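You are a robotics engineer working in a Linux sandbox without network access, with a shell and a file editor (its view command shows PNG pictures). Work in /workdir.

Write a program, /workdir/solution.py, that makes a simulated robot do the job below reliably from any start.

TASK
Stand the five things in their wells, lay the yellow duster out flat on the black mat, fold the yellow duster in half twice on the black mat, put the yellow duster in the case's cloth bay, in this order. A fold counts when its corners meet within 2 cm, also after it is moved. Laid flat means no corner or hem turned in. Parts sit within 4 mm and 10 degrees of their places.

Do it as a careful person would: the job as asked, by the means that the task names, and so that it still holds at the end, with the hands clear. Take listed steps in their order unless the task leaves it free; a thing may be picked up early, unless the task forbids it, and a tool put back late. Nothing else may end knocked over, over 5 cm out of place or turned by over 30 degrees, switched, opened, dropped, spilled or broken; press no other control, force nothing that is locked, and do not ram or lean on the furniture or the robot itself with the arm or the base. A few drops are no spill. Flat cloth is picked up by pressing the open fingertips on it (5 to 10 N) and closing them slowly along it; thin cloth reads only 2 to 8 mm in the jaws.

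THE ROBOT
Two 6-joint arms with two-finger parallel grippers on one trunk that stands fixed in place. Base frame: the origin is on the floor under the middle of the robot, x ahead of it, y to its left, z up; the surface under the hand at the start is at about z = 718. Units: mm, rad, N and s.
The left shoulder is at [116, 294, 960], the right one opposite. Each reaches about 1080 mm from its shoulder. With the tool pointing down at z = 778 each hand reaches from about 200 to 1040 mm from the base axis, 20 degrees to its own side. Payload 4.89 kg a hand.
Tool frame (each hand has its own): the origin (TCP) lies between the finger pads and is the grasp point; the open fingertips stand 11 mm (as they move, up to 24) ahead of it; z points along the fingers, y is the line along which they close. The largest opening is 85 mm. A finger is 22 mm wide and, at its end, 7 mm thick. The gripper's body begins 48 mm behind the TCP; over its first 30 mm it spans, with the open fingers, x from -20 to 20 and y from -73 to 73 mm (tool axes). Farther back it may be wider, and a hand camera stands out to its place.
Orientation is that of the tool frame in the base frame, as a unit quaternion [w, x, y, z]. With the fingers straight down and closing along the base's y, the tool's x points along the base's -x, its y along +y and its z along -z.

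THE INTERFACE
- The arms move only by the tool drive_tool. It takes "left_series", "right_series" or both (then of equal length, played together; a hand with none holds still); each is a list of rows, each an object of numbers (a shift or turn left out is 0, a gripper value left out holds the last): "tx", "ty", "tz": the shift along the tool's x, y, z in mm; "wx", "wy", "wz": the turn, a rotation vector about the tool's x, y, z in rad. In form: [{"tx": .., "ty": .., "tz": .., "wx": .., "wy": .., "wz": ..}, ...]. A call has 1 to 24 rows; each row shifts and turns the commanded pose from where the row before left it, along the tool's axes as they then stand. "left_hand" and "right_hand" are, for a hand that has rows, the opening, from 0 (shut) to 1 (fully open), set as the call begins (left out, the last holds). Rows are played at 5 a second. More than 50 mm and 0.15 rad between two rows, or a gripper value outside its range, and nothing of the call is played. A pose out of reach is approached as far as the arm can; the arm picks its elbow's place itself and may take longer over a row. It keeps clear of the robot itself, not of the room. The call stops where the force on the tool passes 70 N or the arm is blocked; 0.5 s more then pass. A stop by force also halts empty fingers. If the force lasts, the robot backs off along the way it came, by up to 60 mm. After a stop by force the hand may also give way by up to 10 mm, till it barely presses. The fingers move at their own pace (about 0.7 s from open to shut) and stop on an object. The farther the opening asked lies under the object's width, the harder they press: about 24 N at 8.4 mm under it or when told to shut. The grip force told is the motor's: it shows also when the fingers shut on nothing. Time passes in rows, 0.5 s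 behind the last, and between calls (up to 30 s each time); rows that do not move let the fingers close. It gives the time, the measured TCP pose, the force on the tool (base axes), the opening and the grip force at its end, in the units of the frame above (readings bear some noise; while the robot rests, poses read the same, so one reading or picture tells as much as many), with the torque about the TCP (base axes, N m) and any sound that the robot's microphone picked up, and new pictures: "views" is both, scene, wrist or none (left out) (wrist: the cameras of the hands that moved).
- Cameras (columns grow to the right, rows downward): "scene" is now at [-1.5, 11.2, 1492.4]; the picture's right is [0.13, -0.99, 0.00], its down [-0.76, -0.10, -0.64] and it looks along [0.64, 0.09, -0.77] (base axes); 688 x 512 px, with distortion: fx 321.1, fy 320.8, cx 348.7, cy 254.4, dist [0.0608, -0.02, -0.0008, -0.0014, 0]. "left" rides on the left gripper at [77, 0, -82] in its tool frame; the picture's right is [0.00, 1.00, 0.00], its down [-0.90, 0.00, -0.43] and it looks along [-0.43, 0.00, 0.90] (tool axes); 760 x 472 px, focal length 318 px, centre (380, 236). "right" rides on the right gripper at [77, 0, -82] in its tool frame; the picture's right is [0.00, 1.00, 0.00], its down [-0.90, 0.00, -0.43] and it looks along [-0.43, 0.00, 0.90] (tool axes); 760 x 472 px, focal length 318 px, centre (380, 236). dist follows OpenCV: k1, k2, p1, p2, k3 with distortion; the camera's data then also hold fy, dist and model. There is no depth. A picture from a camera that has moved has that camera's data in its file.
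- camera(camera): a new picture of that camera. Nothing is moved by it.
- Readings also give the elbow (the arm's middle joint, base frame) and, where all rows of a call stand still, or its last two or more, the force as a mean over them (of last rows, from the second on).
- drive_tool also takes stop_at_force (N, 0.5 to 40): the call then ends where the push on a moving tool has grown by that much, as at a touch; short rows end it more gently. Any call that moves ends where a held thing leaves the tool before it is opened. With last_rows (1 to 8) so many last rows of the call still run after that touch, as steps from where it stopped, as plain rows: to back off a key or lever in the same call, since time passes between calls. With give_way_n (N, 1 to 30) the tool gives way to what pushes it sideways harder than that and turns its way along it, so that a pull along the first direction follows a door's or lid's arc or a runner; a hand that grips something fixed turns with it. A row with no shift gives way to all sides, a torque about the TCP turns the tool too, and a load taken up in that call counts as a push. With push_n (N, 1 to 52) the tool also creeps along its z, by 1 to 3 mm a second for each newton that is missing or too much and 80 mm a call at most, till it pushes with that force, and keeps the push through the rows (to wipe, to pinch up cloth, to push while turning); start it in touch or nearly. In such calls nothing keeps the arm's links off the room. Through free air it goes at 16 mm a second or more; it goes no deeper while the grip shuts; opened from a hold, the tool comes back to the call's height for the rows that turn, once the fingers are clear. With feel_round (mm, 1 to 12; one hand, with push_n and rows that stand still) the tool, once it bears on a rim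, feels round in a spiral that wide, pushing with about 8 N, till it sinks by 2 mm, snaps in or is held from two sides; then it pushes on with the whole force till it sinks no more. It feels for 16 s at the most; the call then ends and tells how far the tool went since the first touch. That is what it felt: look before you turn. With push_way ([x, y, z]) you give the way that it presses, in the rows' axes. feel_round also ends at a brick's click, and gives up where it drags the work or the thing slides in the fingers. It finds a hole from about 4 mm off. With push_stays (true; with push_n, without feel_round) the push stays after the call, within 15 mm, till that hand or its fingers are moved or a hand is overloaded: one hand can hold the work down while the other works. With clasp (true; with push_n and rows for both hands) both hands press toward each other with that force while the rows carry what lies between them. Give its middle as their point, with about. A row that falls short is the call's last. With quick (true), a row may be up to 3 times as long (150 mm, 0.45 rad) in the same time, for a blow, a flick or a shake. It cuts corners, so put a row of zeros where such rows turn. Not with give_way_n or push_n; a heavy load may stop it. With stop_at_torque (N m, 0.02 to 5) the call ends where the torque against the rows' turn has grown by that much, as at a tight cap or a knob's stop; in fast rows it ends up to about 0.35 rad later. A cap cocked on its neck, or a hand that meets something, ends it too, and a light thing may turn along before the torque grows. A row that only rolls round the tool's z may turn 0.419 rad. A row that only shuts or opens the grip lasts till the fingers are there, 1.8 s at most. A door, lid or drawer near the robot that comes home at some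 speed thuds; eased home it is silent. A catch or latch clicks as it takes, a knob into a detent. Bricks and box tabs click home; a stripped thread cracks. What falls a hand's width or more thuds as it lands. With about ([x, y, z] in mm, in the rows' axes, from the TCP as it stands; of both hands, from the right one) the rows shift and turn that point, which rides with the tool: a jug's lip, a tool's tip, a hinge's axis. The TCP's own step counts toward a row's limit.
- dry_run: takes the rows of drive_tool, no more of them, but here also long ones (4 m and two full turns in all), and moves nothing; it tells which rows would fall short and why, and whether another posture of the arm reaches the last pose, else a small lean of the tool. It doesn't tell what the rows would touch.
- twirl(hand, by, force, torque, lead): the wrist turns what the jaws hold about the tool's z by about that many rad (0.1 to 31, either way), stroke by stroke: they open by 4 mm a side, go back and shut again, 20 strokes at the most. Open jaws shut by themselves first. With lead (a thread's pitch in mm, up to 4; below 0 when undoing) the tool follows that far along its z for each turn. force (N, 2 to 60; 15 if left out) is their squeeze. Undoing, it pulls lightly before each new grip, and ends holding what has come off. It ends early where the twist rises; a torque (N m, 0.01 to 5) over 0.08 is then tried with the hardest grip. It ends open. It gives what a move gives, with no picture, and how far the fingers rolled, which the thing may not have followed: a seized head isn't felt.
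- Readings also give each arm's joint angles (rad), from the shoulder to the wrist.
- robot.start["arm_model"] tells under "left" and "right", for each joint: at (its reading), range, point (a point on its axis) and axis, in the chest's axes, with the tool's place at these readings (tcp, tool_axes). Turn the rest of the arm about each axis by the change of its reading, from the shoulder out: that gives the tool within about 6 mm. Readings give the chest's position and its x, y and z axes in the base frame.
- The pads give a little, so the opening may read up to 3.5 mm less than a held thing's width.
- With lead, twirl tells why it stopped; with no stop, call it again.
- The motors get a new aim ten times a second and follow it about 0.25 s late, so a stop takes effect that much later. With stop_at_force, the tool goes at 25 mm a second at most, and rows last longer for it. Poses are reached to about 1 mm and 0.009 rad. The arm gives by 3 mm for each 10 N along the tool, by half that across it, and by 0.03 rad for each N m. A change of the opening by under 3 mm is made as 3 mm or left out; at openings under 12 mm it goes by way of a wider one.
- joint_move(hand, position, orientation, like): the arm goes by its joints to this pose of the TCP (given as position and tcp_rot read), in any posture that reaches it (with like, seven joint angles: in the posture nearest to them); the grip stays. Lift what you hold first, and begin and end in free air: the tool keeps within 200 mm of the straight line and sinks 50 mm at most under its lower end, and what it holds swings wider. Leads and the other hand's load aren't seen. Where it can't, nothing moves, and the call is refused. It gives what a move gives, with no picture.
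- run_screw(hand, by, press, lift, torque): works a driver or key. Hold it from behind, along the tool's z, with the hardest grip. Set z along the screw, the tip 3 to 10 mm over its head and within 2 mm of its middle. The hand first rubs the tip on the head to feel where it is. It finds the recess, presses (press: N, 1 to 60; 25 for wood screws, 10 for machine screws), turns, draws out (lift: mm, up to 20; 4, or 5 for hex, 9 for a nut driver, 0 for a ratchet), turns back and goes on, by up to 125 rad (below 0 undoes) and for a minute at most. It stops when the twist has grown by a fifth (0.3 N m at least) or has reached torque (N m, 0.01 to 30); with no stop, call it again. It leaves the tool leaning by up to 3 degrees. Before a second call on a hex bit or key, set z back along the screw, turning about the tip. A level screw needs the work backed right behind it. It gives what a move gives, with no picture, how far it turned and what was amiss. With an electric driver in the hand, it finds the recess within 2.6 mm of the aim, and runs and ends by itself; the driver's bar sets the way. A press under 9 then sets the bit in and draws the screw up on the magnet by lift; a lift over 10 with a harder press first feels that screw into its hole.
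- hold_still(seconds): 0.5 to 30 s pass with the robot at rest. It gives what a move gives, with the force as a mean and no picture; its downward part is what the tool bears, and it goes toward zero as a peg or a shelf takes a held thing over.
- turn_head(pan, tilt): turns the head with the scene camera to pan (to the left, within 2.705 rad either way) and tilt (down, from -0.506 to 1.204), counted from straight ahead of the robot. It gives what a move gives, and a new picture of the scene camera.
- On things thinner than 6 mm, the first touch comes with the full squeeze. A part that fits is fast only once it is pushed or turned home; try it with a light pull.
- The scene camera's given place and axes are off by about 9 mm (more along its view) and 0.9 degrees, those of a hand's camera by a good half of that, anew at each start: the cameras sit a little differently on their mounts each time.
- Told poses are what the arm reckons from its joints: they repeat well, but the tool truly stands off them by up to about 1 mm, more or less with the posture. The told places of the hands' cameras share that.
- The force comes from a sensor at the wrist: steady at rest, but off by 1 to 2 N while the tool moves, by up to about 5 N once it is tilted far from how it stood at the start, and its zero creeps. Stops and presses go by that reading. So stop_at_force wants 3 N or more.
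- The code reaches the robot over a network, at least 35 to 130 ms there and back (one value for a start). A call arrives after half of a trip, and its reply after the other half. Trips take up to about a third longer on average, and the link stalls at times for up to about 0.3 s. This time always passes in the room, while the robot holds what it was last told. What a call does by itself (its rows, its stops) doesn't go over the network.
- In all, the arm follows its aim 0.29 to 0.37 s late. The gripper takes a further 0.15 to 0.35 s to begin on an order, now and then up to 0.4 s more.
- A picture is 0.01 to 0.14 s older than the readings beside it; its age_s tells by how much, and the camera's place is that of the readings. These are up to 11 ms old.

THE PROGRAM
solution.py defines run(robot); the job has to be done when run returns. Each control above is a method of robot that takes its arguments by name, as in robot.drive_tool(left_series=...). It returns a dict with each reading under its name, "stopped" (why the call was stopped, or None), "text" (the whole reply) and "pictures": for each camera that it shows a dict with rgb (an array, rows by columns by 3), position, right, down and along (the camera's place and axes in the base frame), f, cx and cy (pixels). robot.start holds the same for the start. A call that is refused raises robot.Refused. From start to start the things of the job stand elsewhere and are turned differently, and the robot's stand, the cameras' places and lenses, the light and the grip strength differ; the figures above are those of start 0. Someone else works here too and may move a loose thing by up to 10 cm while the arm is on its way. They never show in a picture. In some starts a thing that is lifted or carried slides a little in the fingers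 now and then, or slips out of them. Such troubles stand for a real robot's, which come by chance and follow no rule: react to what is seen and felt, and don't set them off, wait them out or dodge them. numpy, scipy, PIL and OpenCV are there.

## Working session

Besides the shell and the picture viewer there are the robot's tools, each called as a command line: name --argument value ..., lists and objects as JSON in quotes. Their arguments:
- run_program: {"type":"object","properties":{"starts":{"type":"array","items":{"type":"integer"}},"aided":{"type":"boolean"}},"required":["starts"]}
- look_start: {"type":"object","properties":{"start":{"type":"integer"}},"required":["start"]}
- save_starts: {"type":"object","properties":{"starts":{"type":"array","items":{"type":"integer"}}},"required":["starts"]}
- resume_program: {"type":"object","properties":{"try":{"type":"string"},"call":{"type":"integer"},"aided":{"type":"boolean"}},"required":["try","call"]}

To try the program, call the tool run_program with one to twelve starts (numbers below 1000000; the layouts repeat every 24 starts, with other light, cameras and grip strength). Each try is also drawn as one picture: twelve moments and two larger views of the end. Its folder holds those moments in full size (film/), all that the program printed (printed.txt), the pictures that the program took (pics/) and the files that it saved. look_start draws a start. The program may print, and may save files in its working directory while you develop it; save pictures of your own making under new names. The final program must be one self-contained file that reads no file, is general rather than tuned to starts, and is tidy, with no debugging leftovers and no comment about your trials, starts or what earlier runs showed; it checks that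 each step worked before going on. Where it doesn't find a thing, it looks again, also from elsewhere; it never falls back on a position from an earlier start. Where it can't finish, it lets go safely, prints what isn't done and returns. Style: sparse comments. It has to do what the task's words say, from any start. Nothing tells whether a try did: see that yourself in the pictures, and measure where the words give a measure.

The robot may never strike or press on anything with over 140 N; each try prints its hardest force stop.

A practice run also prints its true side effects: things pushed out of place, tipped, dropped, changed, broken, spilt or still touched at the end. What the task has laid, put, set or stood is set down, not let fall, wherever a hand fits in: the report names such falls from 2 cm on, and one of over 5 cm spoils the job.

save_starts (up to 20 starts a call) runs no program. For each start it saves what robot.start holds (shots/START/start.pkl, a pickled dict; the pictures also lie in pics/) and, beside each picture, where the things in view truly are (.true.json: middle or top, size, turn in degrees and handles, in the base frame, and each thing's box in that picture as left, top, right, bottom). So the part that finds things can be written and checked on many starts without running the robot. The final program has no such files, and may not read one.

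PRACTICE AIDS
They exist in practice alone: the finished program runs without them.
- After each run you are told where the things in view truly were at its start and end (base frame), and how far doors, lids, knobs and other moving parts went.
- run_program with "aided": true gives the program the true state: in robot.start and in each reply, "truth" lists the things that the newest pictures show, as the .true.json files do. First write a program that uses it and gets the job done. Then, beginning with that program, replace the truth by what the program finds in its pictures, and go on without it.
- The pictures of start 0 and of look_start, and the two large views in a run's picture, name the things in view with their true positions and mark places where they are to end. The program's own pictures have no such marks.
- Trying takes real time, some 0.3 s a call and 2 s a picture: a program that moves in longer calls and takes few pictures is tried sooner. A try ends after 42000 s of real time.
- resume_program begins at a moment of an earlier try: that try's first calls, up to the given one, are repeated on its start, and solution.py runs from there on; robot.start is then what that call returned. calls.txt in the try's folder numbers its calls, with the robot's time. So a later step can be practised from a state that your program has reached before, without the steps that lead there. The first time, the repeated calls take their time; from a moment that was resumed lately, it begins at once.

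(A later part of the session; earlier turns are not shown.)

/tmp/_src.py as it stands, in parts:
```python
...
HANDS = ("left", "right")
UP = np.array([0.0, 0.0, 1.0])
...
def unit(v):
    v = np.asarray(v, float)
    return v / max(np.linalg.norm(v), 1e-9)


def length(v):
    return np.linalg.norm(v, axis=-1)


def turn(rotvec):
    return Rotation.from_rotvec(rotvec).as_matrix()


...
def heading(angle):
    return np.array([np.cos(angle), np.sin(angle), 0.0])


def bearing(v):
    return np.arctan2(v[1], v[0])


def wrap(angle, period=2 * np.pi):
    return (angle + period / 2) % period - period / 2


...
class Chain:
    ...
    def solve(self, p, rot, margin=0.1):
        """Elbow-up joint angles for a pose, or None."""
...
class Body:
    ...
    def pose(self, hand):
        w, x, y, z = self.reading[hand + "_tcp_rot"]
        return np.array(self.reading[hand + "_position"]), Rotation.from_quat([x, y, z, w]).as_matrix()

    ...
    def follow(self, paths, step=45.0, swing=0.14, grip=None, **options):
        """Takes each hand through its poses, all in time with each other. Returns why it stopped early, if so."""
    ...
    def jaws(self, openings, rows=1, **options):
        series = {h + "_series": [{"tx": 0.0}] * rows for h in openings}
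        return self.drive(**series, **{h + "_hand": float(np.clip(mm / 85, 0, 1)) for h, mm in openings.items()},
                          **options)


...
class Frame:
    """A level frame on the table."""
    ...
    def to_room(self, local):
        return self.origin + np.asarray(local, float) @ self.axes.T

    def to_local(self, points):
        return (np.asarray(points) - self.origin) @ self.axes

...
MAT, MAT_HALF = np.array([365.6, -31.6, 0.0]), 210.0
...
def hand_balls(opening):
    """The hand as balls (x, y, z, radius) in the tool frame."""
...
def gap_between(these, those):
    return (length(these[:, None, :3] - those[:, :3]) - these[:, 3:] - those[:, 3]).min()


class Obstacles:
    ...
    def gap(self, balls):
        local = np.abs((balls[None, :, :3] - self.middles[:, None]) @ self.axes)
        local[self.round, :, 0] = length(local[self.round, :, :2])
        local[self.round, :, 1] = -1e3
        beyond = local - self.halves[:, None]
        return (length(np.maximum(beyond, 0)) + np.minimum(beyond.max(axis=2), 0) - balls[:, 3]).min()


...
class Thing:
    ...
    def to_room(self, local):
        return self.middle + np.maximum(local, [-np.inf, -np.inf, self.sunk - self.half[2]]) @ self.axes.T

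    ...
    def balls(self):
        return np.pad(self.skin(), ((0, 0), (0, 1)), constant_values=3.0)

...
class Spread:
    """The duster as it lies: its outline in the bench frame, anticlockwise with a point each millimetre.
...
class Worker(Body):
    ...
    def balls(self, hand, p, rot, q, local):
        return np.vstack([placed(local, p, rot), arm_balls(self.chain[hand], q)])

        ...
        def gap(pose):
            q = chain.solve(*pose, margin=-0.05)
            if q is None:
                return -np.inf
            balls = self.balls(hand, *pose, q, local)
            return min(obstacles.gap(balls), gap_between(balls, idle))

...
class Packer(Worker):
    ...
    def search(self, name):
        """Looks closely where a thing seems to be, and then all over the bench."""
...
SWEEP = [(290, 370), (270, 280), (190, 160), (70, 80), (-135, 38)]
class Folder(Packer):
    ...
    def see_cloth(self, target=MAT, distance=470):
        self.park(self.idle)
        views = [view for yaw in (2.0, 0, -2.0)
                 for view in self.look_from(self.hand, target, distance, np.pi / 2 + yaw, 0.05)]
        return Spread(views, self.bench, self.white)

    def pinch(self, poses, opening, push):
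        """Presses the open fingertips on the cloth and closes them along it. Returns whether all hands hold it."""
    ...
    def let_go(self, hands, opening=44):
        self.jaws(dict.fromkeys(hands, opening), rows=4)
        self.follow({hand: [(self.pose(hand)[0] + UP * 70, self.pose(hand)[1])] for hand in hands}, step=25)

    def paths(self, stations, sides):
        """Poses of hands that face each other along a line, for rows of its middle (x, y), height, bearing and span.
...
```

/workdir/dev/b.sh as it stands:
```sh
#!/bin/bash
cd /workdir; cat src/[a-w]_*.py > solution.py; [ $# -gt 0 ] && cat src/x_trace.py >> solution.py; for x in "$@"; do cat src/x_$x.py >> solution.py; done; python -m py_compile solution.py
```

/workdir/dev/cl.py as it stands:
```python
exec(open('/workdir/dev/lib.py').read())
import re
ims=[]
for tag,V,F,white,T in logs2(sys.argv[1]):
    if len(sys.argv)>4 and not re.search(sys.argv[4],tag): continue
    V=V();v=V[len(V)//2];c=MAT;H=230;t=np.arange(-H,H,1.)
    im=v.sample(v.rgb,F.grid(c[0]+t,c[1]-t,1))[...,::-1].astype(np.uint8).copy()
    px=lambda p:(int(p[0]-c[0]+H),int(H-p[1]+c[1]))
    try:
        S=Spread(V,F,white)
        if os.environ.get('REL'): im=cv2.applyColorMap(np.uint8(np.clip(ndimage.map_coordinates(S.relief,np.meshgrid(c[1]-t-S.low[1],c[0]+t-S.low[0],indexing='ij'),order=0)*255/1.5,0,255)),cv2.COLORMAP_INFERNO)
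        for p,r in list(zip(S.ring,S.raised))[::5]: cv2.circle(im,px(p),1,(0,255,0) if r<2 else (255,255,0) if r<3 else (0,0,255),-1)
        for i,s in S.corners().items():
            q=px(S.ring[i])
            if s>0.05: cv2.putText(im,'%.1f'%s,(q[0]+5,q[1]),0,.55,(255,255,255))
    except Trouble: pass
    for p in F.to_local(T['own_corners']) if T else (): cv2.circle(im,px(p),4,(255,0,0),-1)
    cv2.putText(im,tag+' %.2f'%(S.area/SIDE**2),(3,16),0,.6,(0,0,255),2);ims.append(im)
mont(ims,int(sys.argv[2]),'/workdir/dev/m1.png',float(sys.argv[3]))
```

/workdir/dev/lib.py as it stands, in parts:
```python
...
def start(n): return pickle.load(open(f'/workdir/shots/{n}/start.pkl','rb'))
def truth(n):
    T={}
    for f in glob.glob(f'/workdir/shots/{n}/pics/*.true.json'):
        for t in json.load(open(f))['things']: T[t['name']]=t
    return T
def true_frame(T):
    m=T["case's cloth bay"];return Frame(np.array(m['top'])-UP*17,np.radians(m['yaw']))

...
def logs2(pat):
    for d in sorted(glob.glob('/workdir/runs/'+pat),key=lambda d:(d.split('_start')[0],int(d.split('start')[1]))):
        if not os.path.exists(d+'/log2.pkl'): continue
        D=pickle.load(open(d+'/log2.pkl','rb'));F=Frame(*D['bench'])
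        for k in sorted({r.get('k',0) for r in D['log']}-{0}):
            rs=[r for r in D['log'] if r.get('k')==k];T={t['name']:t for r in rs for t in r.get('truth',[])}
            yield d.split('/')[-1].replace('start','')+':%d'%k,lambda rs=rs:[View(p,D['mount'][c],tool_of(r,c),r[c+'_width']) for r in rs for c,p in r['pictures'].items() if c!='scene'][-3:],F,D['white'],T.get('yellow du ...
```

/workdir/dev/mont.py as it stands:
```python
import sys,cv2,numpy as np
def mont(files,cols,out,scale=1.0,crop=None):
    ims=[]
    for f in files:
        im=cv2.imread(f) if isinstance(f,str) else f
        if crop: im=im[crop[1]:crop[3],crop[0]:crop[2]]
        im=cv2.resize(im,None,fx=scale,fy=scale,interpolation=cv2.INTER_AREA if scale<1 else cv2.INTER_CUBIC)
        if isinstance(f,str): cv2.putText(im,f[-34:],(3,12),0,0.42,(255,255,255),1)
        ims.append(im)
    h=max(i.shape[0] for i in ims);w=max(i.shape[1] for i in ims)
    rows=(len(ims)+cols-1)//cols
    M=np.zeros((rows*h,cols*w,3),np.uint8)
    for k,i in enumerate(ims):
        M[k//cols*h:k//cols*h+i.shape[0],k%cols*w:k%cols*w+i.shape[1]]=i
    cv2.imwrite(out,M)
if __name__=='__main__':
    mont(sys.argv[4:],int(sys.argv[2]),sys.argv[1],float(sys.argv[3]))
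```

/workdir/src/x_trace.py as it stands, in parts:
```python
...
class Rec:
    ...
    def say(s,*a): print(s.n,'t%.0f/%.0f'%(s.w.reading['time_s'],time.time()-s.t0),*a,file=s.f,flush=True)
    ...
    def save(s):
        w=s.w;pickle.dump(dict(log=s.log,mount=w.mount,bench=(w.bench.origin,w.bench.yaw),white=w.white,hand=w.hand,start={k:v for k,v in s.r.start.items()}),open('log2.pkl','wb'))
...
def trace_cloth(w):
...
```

View /workdir/dev/m1.png

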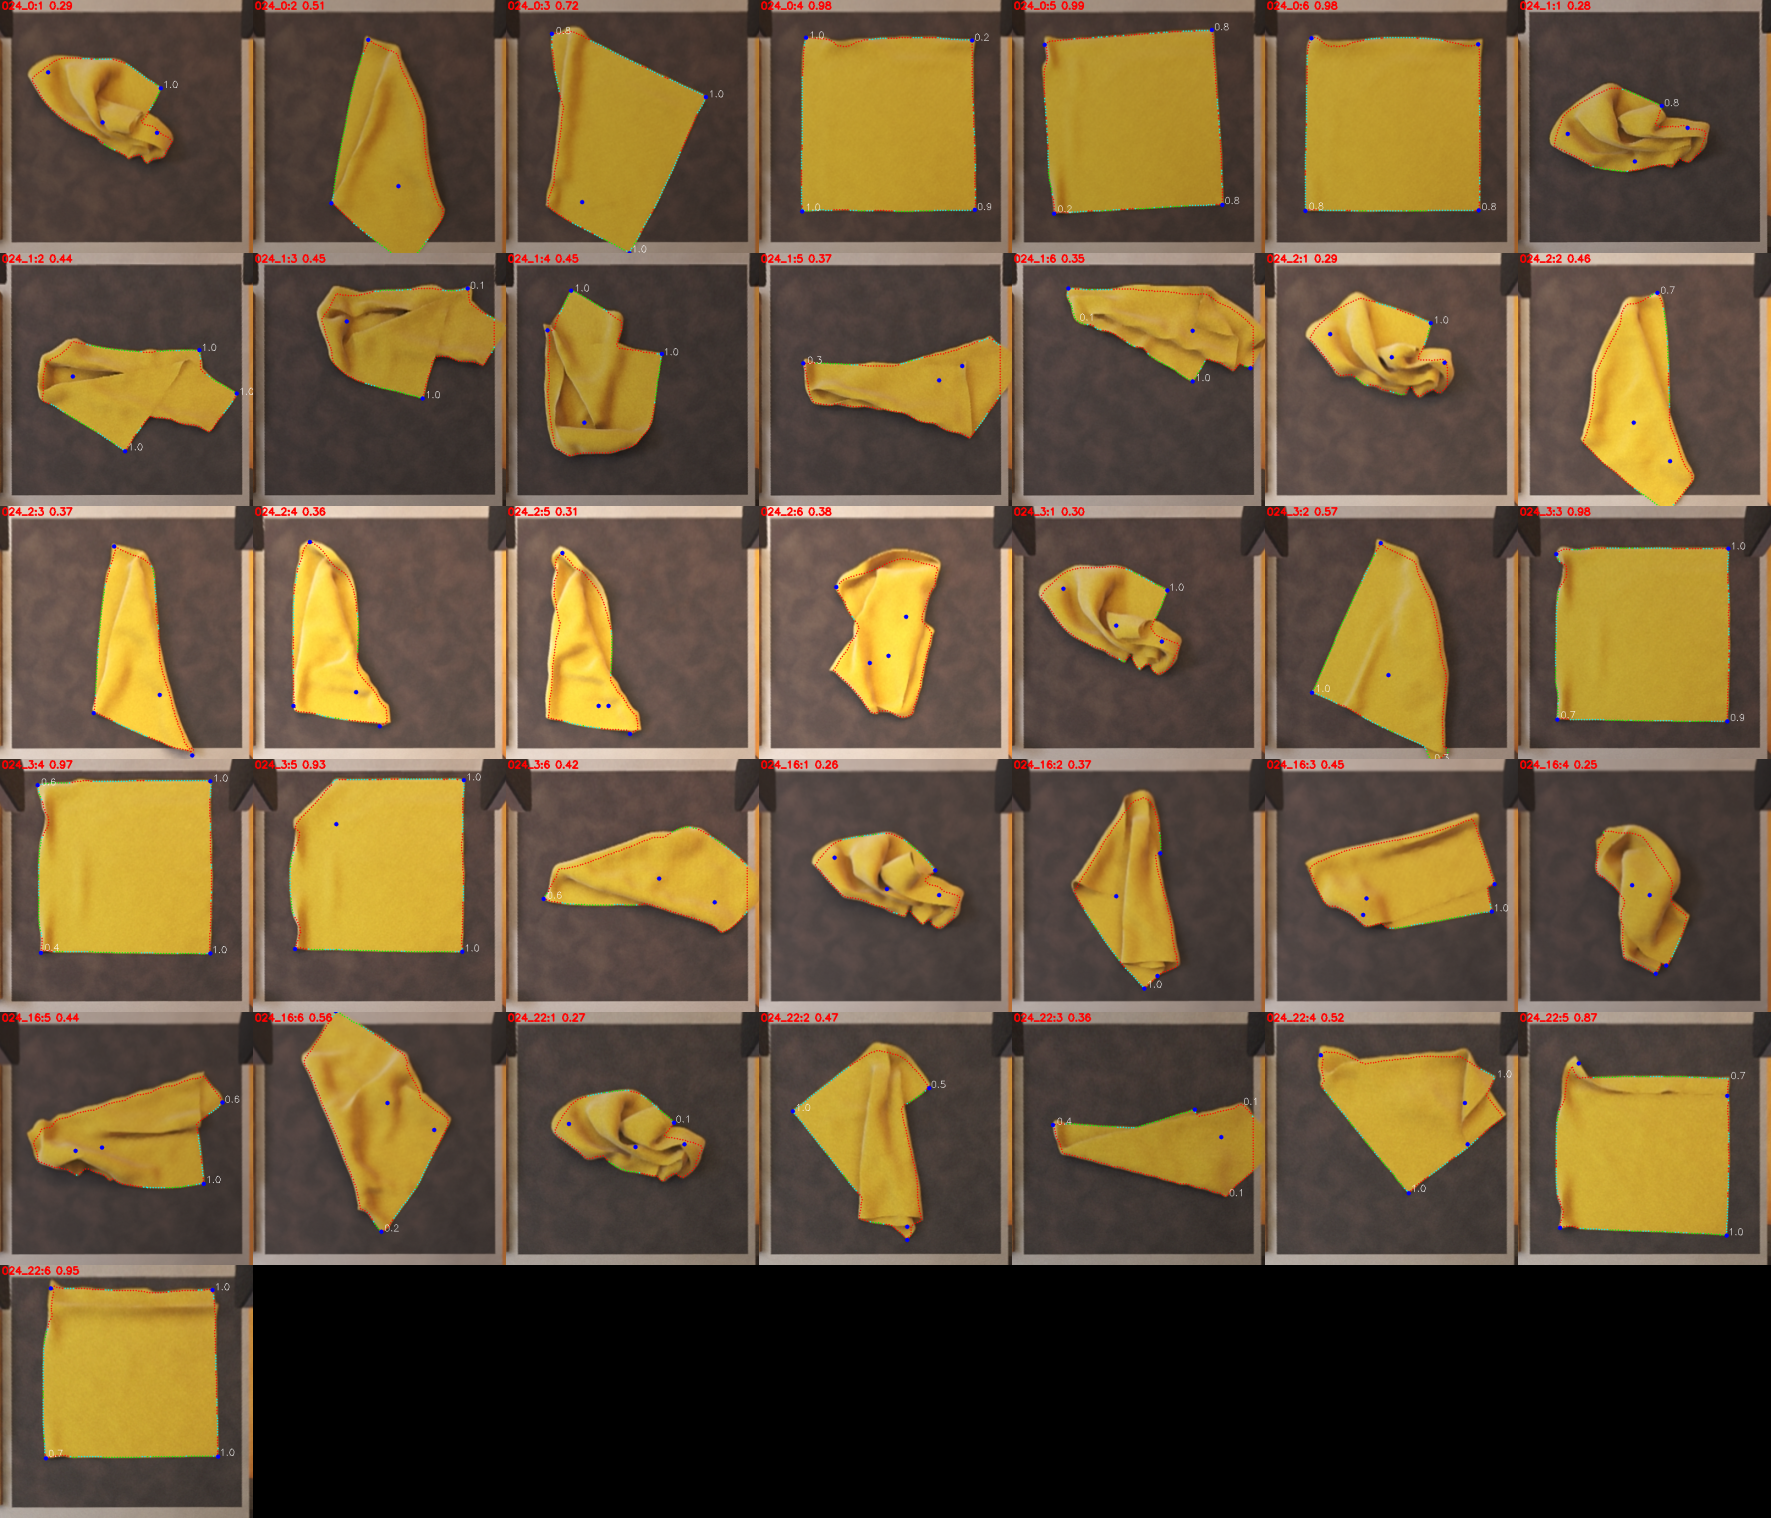

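```bash
cd /workdir && cat >> src/x_trace.py <<'EOF'
def boot(robot,run):
    D=pickle.load(open('/workdir/runs/%s/log2.pkl'%run,'rb'))
    robot.start.setdefault('arm_model',D['start']['arm_model'])
    R=Rec(robot);w=R.w=Folder(R);w.mount=D['mount'];w.bench=w.case=Frame(*D['bench']);w.white=D['white'];w.hand=D['hand'];w.idle=HANDS[w.hand=='left']
    return R,w
def tc(w): return w.bench.to_local(w.robot.T['yellow duster']['own_corners'])*[1,1,0]
EOF
cat > src/x_rel.py <<'EOF'
def run(robot):
    R,w=boot(robot,'024_start0');trace_cloth(w)
    V=[dict(h=55),dict(h=72),dict(h=45,go=40),dict(h=45,tilt=0.5),dict(h=45,inset=6),dict(h=38,inset=33,w=44,press=1),dict(h=38,press=1),dict(h=55,tilt=-0.5)]
    try:
        for k,v in enumerate(V):
            w.see_cloth();C=tc(w);R.say(v)
            end=(-np.pi/2,np.pi)[k%2];out=heading(end-np.pi/2)
            a,b=sorted(sorted(C,key=lambda c:-c@out)[:2],key=lambda c:c@heading(end))
            u=unit(b-a);m=(a+b)/2+np.cross(UP,u)*v.get('inset',15);span=length(b-a)-60;ang=end+wrap(bearing(u)-end)
            st=[(*m[:2],26,ang,span),(*m[:2],70,ang,span),(*MAT[:2],340,ang,span)]+[(*(MAT-out*o)[:2],h,end,span) for o,h in SWEEP[:-1]+[(-125,v['h'])]]
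            P=next(filter(w.possible,(w.paths(st,dict(zip(HANDS,s))) for s in((-1,1),(1,-1)))))
            w.pinch({h:p[0] for h,p in P.items()},v.get('w',50),6)
            if 'tilt' in v:
                for h in P:
                    for j in range(1,6): p,r=P[h][-j];P[h][-j]=(p,turn(np.cross(out,UP)*v['tilt']*(6-j)/5)@r)
            w.follow({h:p[1:] for h,p in P.items()})
            if 'go' in v: w.follow({h:[(p[-1][0]+out*v['go'],p[-1][1])] for h,p in P.items()},step=7,grip=dict.fromkeys(P,60))
            if 'press' in v:
                w.follow({h:[(p[-1][0]+out*8-UP*10,p[-1][1])] for h,p in P.items()});w.jaws(dict.fromkeys(P,0),rows=3,push_n=4)
                w.follow({h:[(w.pose(h)[0]+out*22,w.pose(h)[1])] for h,p in P.items()},step=5,grip=dict.fromkeys(P,44),push_n=4)
            w.let_go(list(P),44 if 'press' in v else 60)
        w.see_cloth()
    except Exception: print(traceback.format_exc()[-400:])
    R.save()
EOF
dev/b.sh rel
```

```text
(no output)
```

resume_program --try "024_start0" --call 86 --aided true

```text
start 0: the program ran to its end; ended at 648 s after 174 calls; force stops 0; side effects: none; picture: runs/025_start0/film.png
truly, at the start (base frame, mm): brass slide middle [732.0, 296.0, 760.0], turned -53.0 degrees; fret paste tin middle [839.0, 545.0, 750.0], turned -25.0 degrees; pocket tuner middle [684.0, 355.0, 753.0], turned -10.0 degrees; gloss cleaner bottle middle [836.0, 437.0, 772.0], turned -57.0 degrees; string oil bottle middle [755.0, 453.0, 764.0], turned 154.0 degrees; yellow duster middle [658.0, 19.0, 735.0], its own corners [[586.0, -24.0, 719.0], [665.0, 39.0, 719.0], [799.0, 54.0, 719.0], [643.0, -82.0, 719.0]], 31% lying open; case's cloth bay top [895.0, 266.0, 735.0], turned -131.0 degrees
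truly, at the end (base frame, mm): brass slide middle [732.0, 296.0, 760.0], turned -53.0 degrees; pocket tuner middle [684.0, 355.0, 753.0], turned -10.0 degrees; yellow duster middle [644.0, 4.0, 720.0], its own corners [[675.0, -206.0, 720.0], [426.0, -28.0, 721.0], [615.0, 224.0, 719.0], [848.0, 15.0, 719.0]], 96% lying open; black mat top [631.0, 11.0, 718.0], turned 49.0 degrees; case's cloth bay top [895.0, 266.0, 735.0], turned -131.0 degrees; coiled lead middle [923.0, -248.0, 1278.0], turned -131.0 degrees
truly, parts that move: cassette winder crank turns from 0 (shut) to 360 (open) degrees: -0 at the start, -0 to -0 on the way, -0 at the end
```

```bash
cd /workdir && grep -v carry runs/025_start0/trace.txt | cut -c1-180; python dev/cl.py '025_*' 5 0.75
```

```text
11 t222/17 cloth 1 area 0.983 stray 10.5 [318, 315, 306, 307] ([[158, 157, 1], [162, -152, 4], [-151, -154, 1], [-145, 162, 1]], 0.98, 16)
11 t222/17 {'h': 55}
16 t241/51 pinch True [('l', [-136, -123, 26], 3.5), ('r', [-131, 133, 26], 2.3)]
30 t276/115 cloth 2 area 0.994 stray 3.7 [316, 318, 306, 313] ([[140, 174, 1], [160, -142, 4], [-151, -160, 1], [-167, 148, 3]], 0.99, 14)
30 t276/115 {'h': 72}
35 t290/149 pinch True [('l', [-136, 136, 29], 3.5), ('r', [111, 157, 26], 2.3)]
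50 t328/219 cloth 3 area 1.000 stray 6.6 [317, 321, 312, 306] ([[158, 162, 1], [142, -153, 4], [-173, -133, 1], [-154, 173, 8]], 1.0, 18)
50 t328/219 {'h': 45, 'go': 40}
55 t343/240 pinch True [('l', [-157, -104, 26], 2.3), ('r', [-142, 143, 26], 2.7)]
70 t379/300 cloth 4 area 0.993 stray 7.5 [318, 318, 306, 311] ([[144, 175, 1], [160, -142, 4], [-151, -150, 1], [-161, 153, 1]], 0.98, 14)
70 t379/300 {'h': 45, 'tilt': 0.5}
75 t393/323 pinch True [('l', [-130, 140, 26], 2.3), ('r', [115, 159, 26], 2.3)]
90 t430/392 cloth 5 area 0.992 stray 7.1 [318, 317, 311, 306] ([[148, 139, 1], [127, -171, 4], [-184, -145, 1], [-161, 155, 1]], 0.99, 15)
90 t430/392 {'h': 45, 'inset': 6}
95 t445/415 pinch True [('l', [-176, -114, 26], 2.3), ('r', [-159, 125, 26], 2.3)]
109 t481/472 cloth 6 area 0.998 stray 7.0 [317, 316, 310, 312] ([[160, 162, 1], [158, -153, 4], [-151, -147, 2], [-150, 156, 1]], 1.0, 12)
109 t481/472 {'h': 38, 'inset': 33, 'w': 44, 'press': 1}
114 t496/509 pinch True [('l', [-119, 125, 26], 3.5), ('r', [131, 130, 26], 2.7)]
132 t537/589 cloth 7 area 0.905 stray 16.9 [323, 291, 304, 280] ([[135, 150, 1], [136, -147, 3], [-177, -135, 1], [-146, 160, 1]], 0.9, 19)
132 t537/589 {'h': 38, 'press': 1}
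137 t556/630 pinch True [('l', [-159, -106, 26], 2.3), ('r', [-136, 129, 27], 4.3)]
154 t595/698 cloth 8 area 0.897 stray 18.2 [294, 326, 289, 286] ([[140, 176, 2], [169, -137, 3], [-109, -172, 2], [-110, 136, 1]], 0.89, 22)
154 t595/698 {'h': 55, 'tilt': -0.5}
159 t611/735 pinch True [('l', [-78, 126, 26], 2.3), ('r', [112, 156, 26], 3.5)]
174 t648/799 cloth 9 area 0.967 stray 9.4 [322, 313, 296, 307] ([[135, 175, 2], [164, -129, 3], [-150, -152, 1], [-145, 161, 1]], 0.96, 16)
```

View /workdir/dev/m1.png

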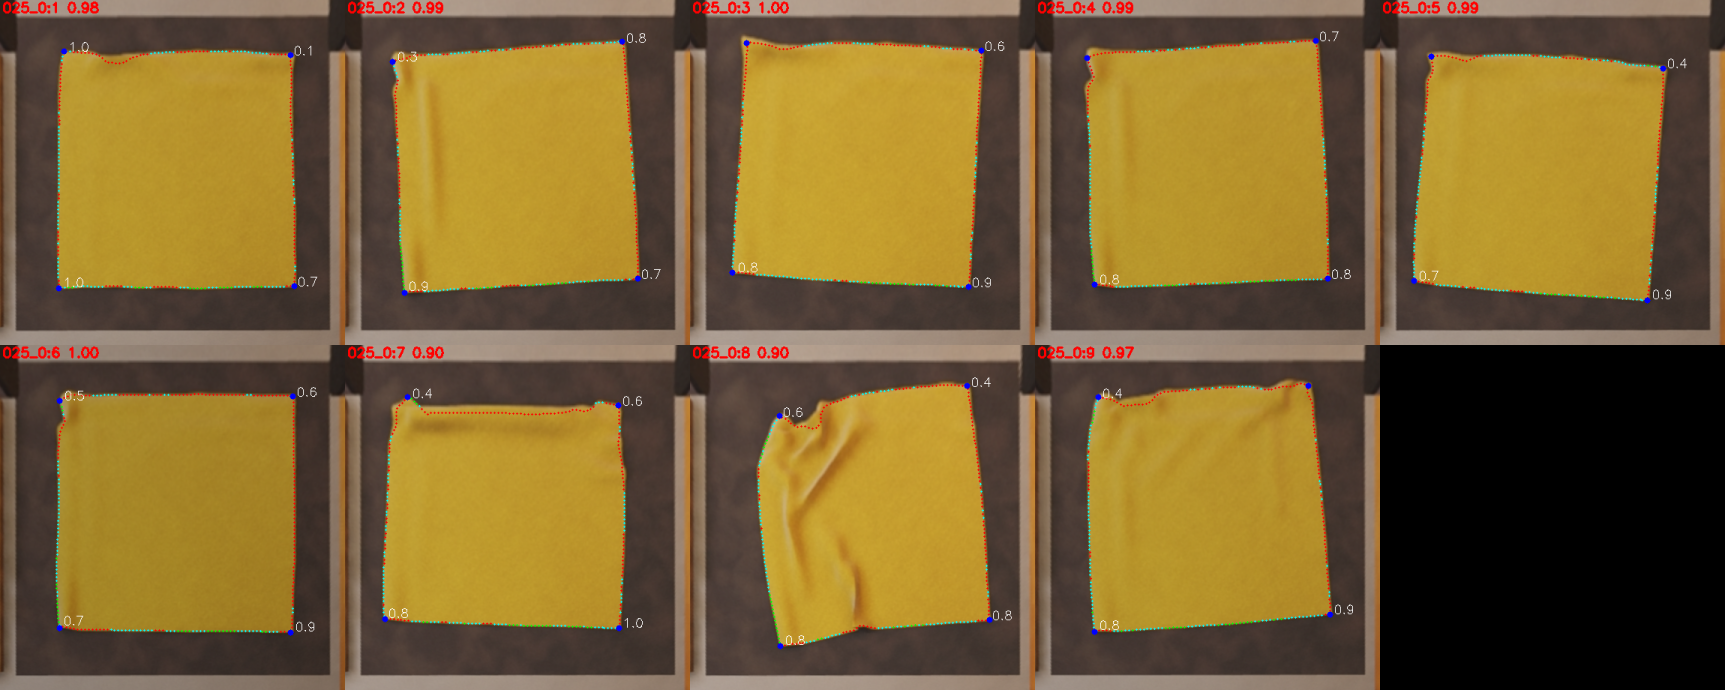

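```bash
cd /workdir
cat > dev/t16.py <<'EOF'
exec(open('/workdir/dev/lib.py').read())
import re
for tag,V,F,white,T in logs2('02[45]_*'):
    if not re.search('025_0:[56]|024_3:[23]|024_22:6',tag): continue
    out=[]
    for lv in(-2,-1,0,1,2,3,4):
        VV=V();S=Spread(VV,F,white,lv);out.append(np.percentile(S.raised,[25,50,75]))
    print(tag,*out)
    print([ (F.to_local(v.place)-MAT).round() for v in VV],[(v.mount-u.mount)*[1,1,1,1e3,1e3,1e3] for v,u in zip(VV,V())])
EOF
python dev/t16.py; REL=1 python dev/cl.py '024_*' 6 0.6 '_(0|1|2|3|16|22):[12]$|_16:[356]|_22:[34]|_1:3'
```

```text
024_3:2 [ 4.05  5.35 15.1 ] [ 3.38  4.64 14.4 ] [ 2.58  3.89 13.55] [ 1.84  3.03 12.79] [ 1.25  2.51 11.9 ] [ 1.05  1.87 11.11] [ 1.25  2.07 10.5 ]
[array([177.,  81., 441.]), array([   2., -195.,  441.]), array([-178.,   81.,  441.])] [array([-0.1 , -0.4 , -0.63,  1.57, -2.39,  1.09]), array([ 0.07, -0.25, -0.61, -0.63, -0.79,  1.9 ]), array([ 0.49, -0.1 , -0.65,  2.73, -0.34,  2.15])]
024_3:3 [3.93 4.5  5.5 ] [3.5  3.52 4.51] [2.5  3.36 3.88] [1.94 2.5  3.5 ] [1.5  1.94 2.5 ] [0.93 1.5  2.07] [0.93 1.5  1.71]
[array([176.,  84., 441.]), array([   1., -195.,  439.]), array([-178.,   82.,  441.])] [array([ 0.03, -0.34, -0.68,  1.43, -2.12,  1.44]), array([ 0.4 , -0.1 , -0.63, -0.12, -1.12,  1.17]), array([ 0.32, -0.24, -0.7 ,  2.05, -0.08,  2.3 ])]
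024_22:6 [4.23 5.09 6.09] [3.5 4.5 5.5] [2.61 3.5  4.82] [2.22 2.75 4.01] [1.5  2.25 3.36] [1.2  1.5  2.61] [1.42 1.5  2.37]
[array([172.,  82., 430.]), array([   2., -190.,  429.]), array([-173.,   77.,  431.])] [array([-0.17,  0.12, -0.71, -0.01, -0.18,  2.15]), array([ 0.39,  0.77, -0.35,  0.97, -1.27,  1.8 ]), array([ 0.45,  0.07, -1.47, -0.35, -1.57,  1.54])]
025_0:5 [4.57 5.28 6.07] [3.93 4.5  5.21] [3.46 3.59 4.5 ] [2.5  2.9  3.73] [1.79 2.36 3.04] [1.36 1.5  2.25] [0.99 1.42 1.65]
[array([173.,  80., 430.]), array([   0., -191.,  427.]), array([-174.,   80.,  428.])] [array([ 0.32, -0.41, -1.04, -1.24, -0.93,  1.21]), array([ 0.02,  0.1 , -0.46,  0.07,  0.04,  1.46]), array([ 0.48,  0.09, -0.45,  0.01, -1.12,  1.16])]
025_0:6 [4.5  5.26 5.56] [3.5  4.5  5.21] [3.44 3.52 4.5 ] [2.5  3.44 3.5 ] [1.5  2.5  2.52] [1.5  1.5  2.39] [0.84 1.5  1.65]
[array([174.,  80., 429.]), array([   0., -191.,  428.]), array([-174.,   79.,  429.])] [array([ 0.5 , -0.2 , -0.85, -1.33, -0.95,  1.25]), array([ 0.24, -0.05, -0.33, -0.47, -0.75,  1.17]), array([ 0.32,  0.2 , -0.45, -0.08, -1.41,  1.4 ])]
```

View /workdir/dev/m1.png

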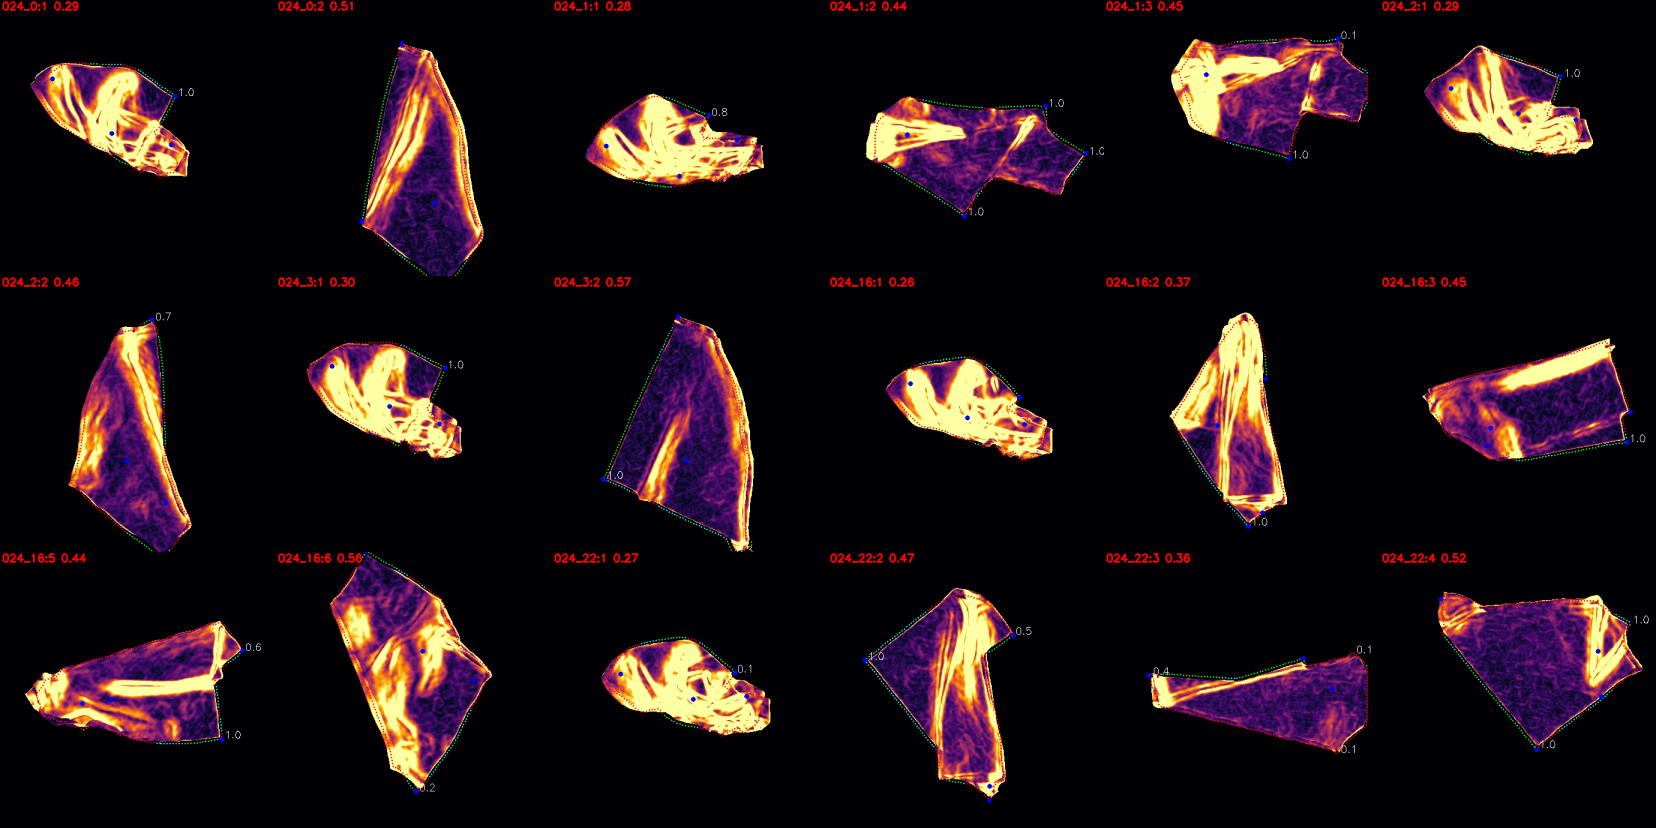

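```bash
cd /workdir && cat > dev/t17.py <<'EOF'
exec(open('/workdir/dev/lib.py').read())
class R: pass
def why(self,paths):
    obstacles, last = self.obstacles(), None
    for n,poses in enumerate(zip(*paths.values())):
        joints = [self.chain[hand].solve(*pose, margin=0.05) for hand, pose in zip(paths, poses)]
        for h,q,pose in zip(paths,joints,poses):
            if q is None:
                q=self.chain[h].solve(*pose,margin=-9);c=self.chain[h]
                return '%d%s:'%(n,h[0])+('reach' if q is None else 'lim%d'%np.argmin(np.minimum(q-c.range[:,0],c.range[:,1]-q)))
        if last and np.abs(np.subtract(joints, last)).max() > 1: return '%d%s:wrap'%(n,'lr'[np.abs(np.subtract(joints, last)).max(1).argmax()])
        if any(length((p - self.chain[hand].base)[:2]) < 260 or p[0] < 210 for hand, (p, _) in zip(paths, poses)): return '%d:near'%n
        arms = [self.balls(hand, *pose, q, hand_balls(50)) for hand, pose, q in zip(paths, poses, joints)]
        if obstacles.gap(np.vstack(arms)) < 0: return '%d:obst'%n
        if len(arms) > 1 and gap_between(*arms) < 3: return '%d:arms'%n
        last = joints
    return 'OK'
for n in (3,22,0):
    r=R();r.start=start(n);w=Folder(r);w.bench=w.case=true_frame(truth(n));print(n,w.bench.to_room(MAT),np.degrees(w.bench.yaw),[w.bench.to_local(w.chain[h].base)-MAT for h in HANDS])
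    for ang in np.radians(np.arange(-180,180,30)):
        c=(MAT-heading(ang+np.pi/2)*130)[:2];span=250;out=[]
        for k in (-1,0,1,2):
          for e in (0,1):
            end=ang+wrap(k*np.pi/2-ang)
            if e: end-=2*np.pi*np.sign(end-ang)
            if abs(end-ang)>3.7 or (e and end==ang): continue
            sw=[(MAT+heading(end+np.pi/2)*o)[:2] for o,_ in SWEEP]
            st=[(*c,26,ang,span),(*c,70,ang,span),(*MAT[:2],340,ang,span)]+[(*p,h,end,span) for p,(_,h) in zip(sw,SWEEP)]
            out.append('%d:'%round(np.degrees(end))+'/'.join(why(w,w.paths(st,dict(zip(HANDS,s)))) for s in((-1,1),(1,-1))))
        print(round(np.degrees(ang)),'  '.join(out))
print(w.chain['left'].range)
EOF
python dev/t17.py
```

```text
3 [653.55  34.17 728.  ] -133.0 [array([ 122.69, -697.16,  232.1 ]), array([ 737.03, -124.29,  232.1 ])]
-180 -90:0:arms/OK  -360:0:arms/17l:reach  0:0:arms/24:obst  -270:0:arms/20l:reach  -180:0:arms/OK
-150 -90:0r:reach/OK  0:0r:reach/23r:reach  -360:0r:reach/19l:reach  -270:0r:reach/23l:reach  -180:0r:reach/OK
-120 -90:0:arms/OK  0:0:arms/20r:reach  -270:0:arms/25l:reach  90:0:arms/18r:reach  -180:0:arms/OK
-90 -90:0:arms/OK  0:0:arms/17r:reach  -270:0:arms/28l:reach  90:0:arms/15r:reach  -180:0:arms/OK
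-60 -90:0l:lim5/0r:reach  0:0l:lim5/0r:reach  90:0l:lim5/0r:reach  -270:0l:lim5/0r:reach  -180:0l:lim5/0r:reach
-30 -90:25l:lim5/0:arms  0:15l:reach/0:arms  90:25r:reach/0:arms  -180:17l:lim5/0:arms  180:36r:reach/0:arms
0 -90:29l:lim5/0:arms  0:16l:reach/0:arms  90:22r:reach/0:arms  -180:21l:lim5/0:arms  180:33r:reach/0:arms
30 -90:32l:lim5/0:arms  0:19l:reach/0:arms  90:20r:reach/0:arms  180:30r:reach/0:arms  -180:24l:lim5/0:arms
60 -90:34l:lim5/0:arms  270:22:arms/0:arms  0:21l:reach/0:arms  90:17r:reach/0:arms  180:27r:reach/0:arms
90 -90:37l:lim5/5:arms  270:18:arms/5:arms  0:24l:reach/5:arms  90:15r:reach/5:arms  180:23r:lim2/5:arms
120 270:14:arms/12l:lim5  -90:40l:lim5/12l:lim5  0:26l:lim2/12l:lim5  90:13r:reach/12l:lim5  180:18:arms/12l:lim5
150 270:0r:lim5/OK  0:0r:lim5/15l:reach  360:0r:lim5/27:obst  90:0r:lim5/17l:reach  180:0r:lim5/OK
22 [595.14 126.83 722.  ] -135.0 [array([ 171.09, -585.85,  238.1 ]), array([765.06,   8.12, 238.1 ])]
-180 -90:0:arms/OK  -360:0:arms/21l:lim5  0:0:arms/24:obst  -270:0:arms/21l:lim5  -180:0:arms/OK
-150 -90:0r:reach/OK  0:0r:reach/23:obst  -360:0r:reach/24l:lim5  -270:0r:reach/25l:lim5  -180:0r:reach/OK
-120 -90:0r:reach/OK  0:0r:reach/22r:reach  -270:0r:reach/27r:reach  90:0r:reach/18r:reach  -180:0r:reach/OK
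-90 -90:0:arms/OK  0:0:arms/18r:reach  -270:0:arms/29r:reach  90:0:arms/15r:lim2  -180:0:arms/OK
-60 -90:4l:lim5/0r:reach  0:4l:lim5/0r:reach  90:4l:lim5/0r:reach  -270:4l:lim5/0r:reach  -180:4l:lim5/0r:reach
-30 -90:22l:lim5/0r:reach  0:21l:reach/0r:reach  90:25r:reach/0r:reach  -180:15l:lim5/0r:reach  180:34r:reach/0r:reach
0 -90:27l:lim5/0r:lim5  0:19l:reach/0r:lim5  90:22r:reach/0r:lim5  -180:19l:lim5/0r:lim5  180:30r:reach/0r:lim5
30 -90:31l:lim5/0:arms  0:22l:reach/0:arms  90:20r:reach/0:arms  180:27r:reach/0:arms  -180:23l:lim5/0:arms
60 -90:33l:lim5/0:arms  270:24:arms/0:arms  0:24l:reach/0:arms  90:18r:reach/0:arms  180:24r:reach/0:arms
90 -90:37l:lim5/0:arms  270:20:arms/0:arms  0:27l:reach/0:arms  90:15r:reach/0:arms  180:20r:reach/0:arms
120 270:16:arms/6l:lim5  -90:40l:lim5/6l:lim5  0:30l:reach/6l:lim5  90:13r:reach/6l:lim5  180:15r:reach/6l:lim5
150 270:0:arms/OK  0:0:arms/16l:lim5  360:0:arms/27:obst  90:0:arms/16l:lim5  180:0:arms/OK
0 [631.3   10.81 718.  ] -131.0 [array([  65.97, -699.76,  242.1 ]), array([ 699.93, -148.67,  242.1 ])]
-180 -90:0:arms/OK  -360:0:arms/18l:reach  0:0:arms/24:obst  -270:0:arms/22l:reach  -180:0:arms/OK
-150 -90:0:arms/OK  0:0:arms/23:obst  -360:0:arms/20l:reach  -270:0:arms/25l:reach  -180:0:arms/OK
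-120 -90:0:arms/OK  0:0:arms/22r:reach  -270:0:arms/27l:reach  90:0:arms/19r:reach  -180:0:arms/OK
-90 -90:0:arms/OK  0:0:arms/19r:reach  -270:0:arms/30l:reach  90:0:arms/17r:reach  -180:0:arms/OK
-60 -90:0l:lim5/OK  0:0l:lim5/14:arms  90:0l:lim5/14:arms  -270:0l:lim5/33l:reach  -180:0l:lim5/OK
-30 -90:25l:lim2/0:arms  0:16l:reach/0:arms  90:26r:reach/0:arms  -180:17l:lim5/0:arms  180:37:arms/0:arms
0 -90:28l:lim2/0:arms  0:17l:reach/0:arms  90:24r:reach/0:arms  -180:21l:lim5/0:arms  180:34:arms/0:arms
30 -90:31l:lim2/0:arms  0:19l:reach/0:arms  90:21r:reach/0:arms  180:31:arms/0:arms  -180:25l:lim5/0:arms
60 -90:34l:reach/0:arms  270:22:arms/0:arms  0:22l:reach/0:arms  90:19r:reach/0:arms  180:28:arms/0:arms
90 -90:37l:reach/0l:lim5  270:18:arms/0l:lim5  0:24l:reach/0l:lim5  90:16r:reach/0l:lim5  180:23:arms/0l:lim5
120 270:0:arms/OK  -90:0:arms/13l:lim5  0:0:arms/13l:lim5  90:0:arms/14l:lim5  180:0:arms/OK
150 270:0r:lim5/OK  0:0r:lim5/16l:reach  360:0r:lim5/27:obst  90:0r:lim5/19l:reach  180:0r:lim5/OK
[[-2.97  2.97]
 [-1.66  1.95]
 [ 0.03  2.86]
 [-1.15  4.76]
 [-2.97  2.97]
 [-3.05  3.05]]
```

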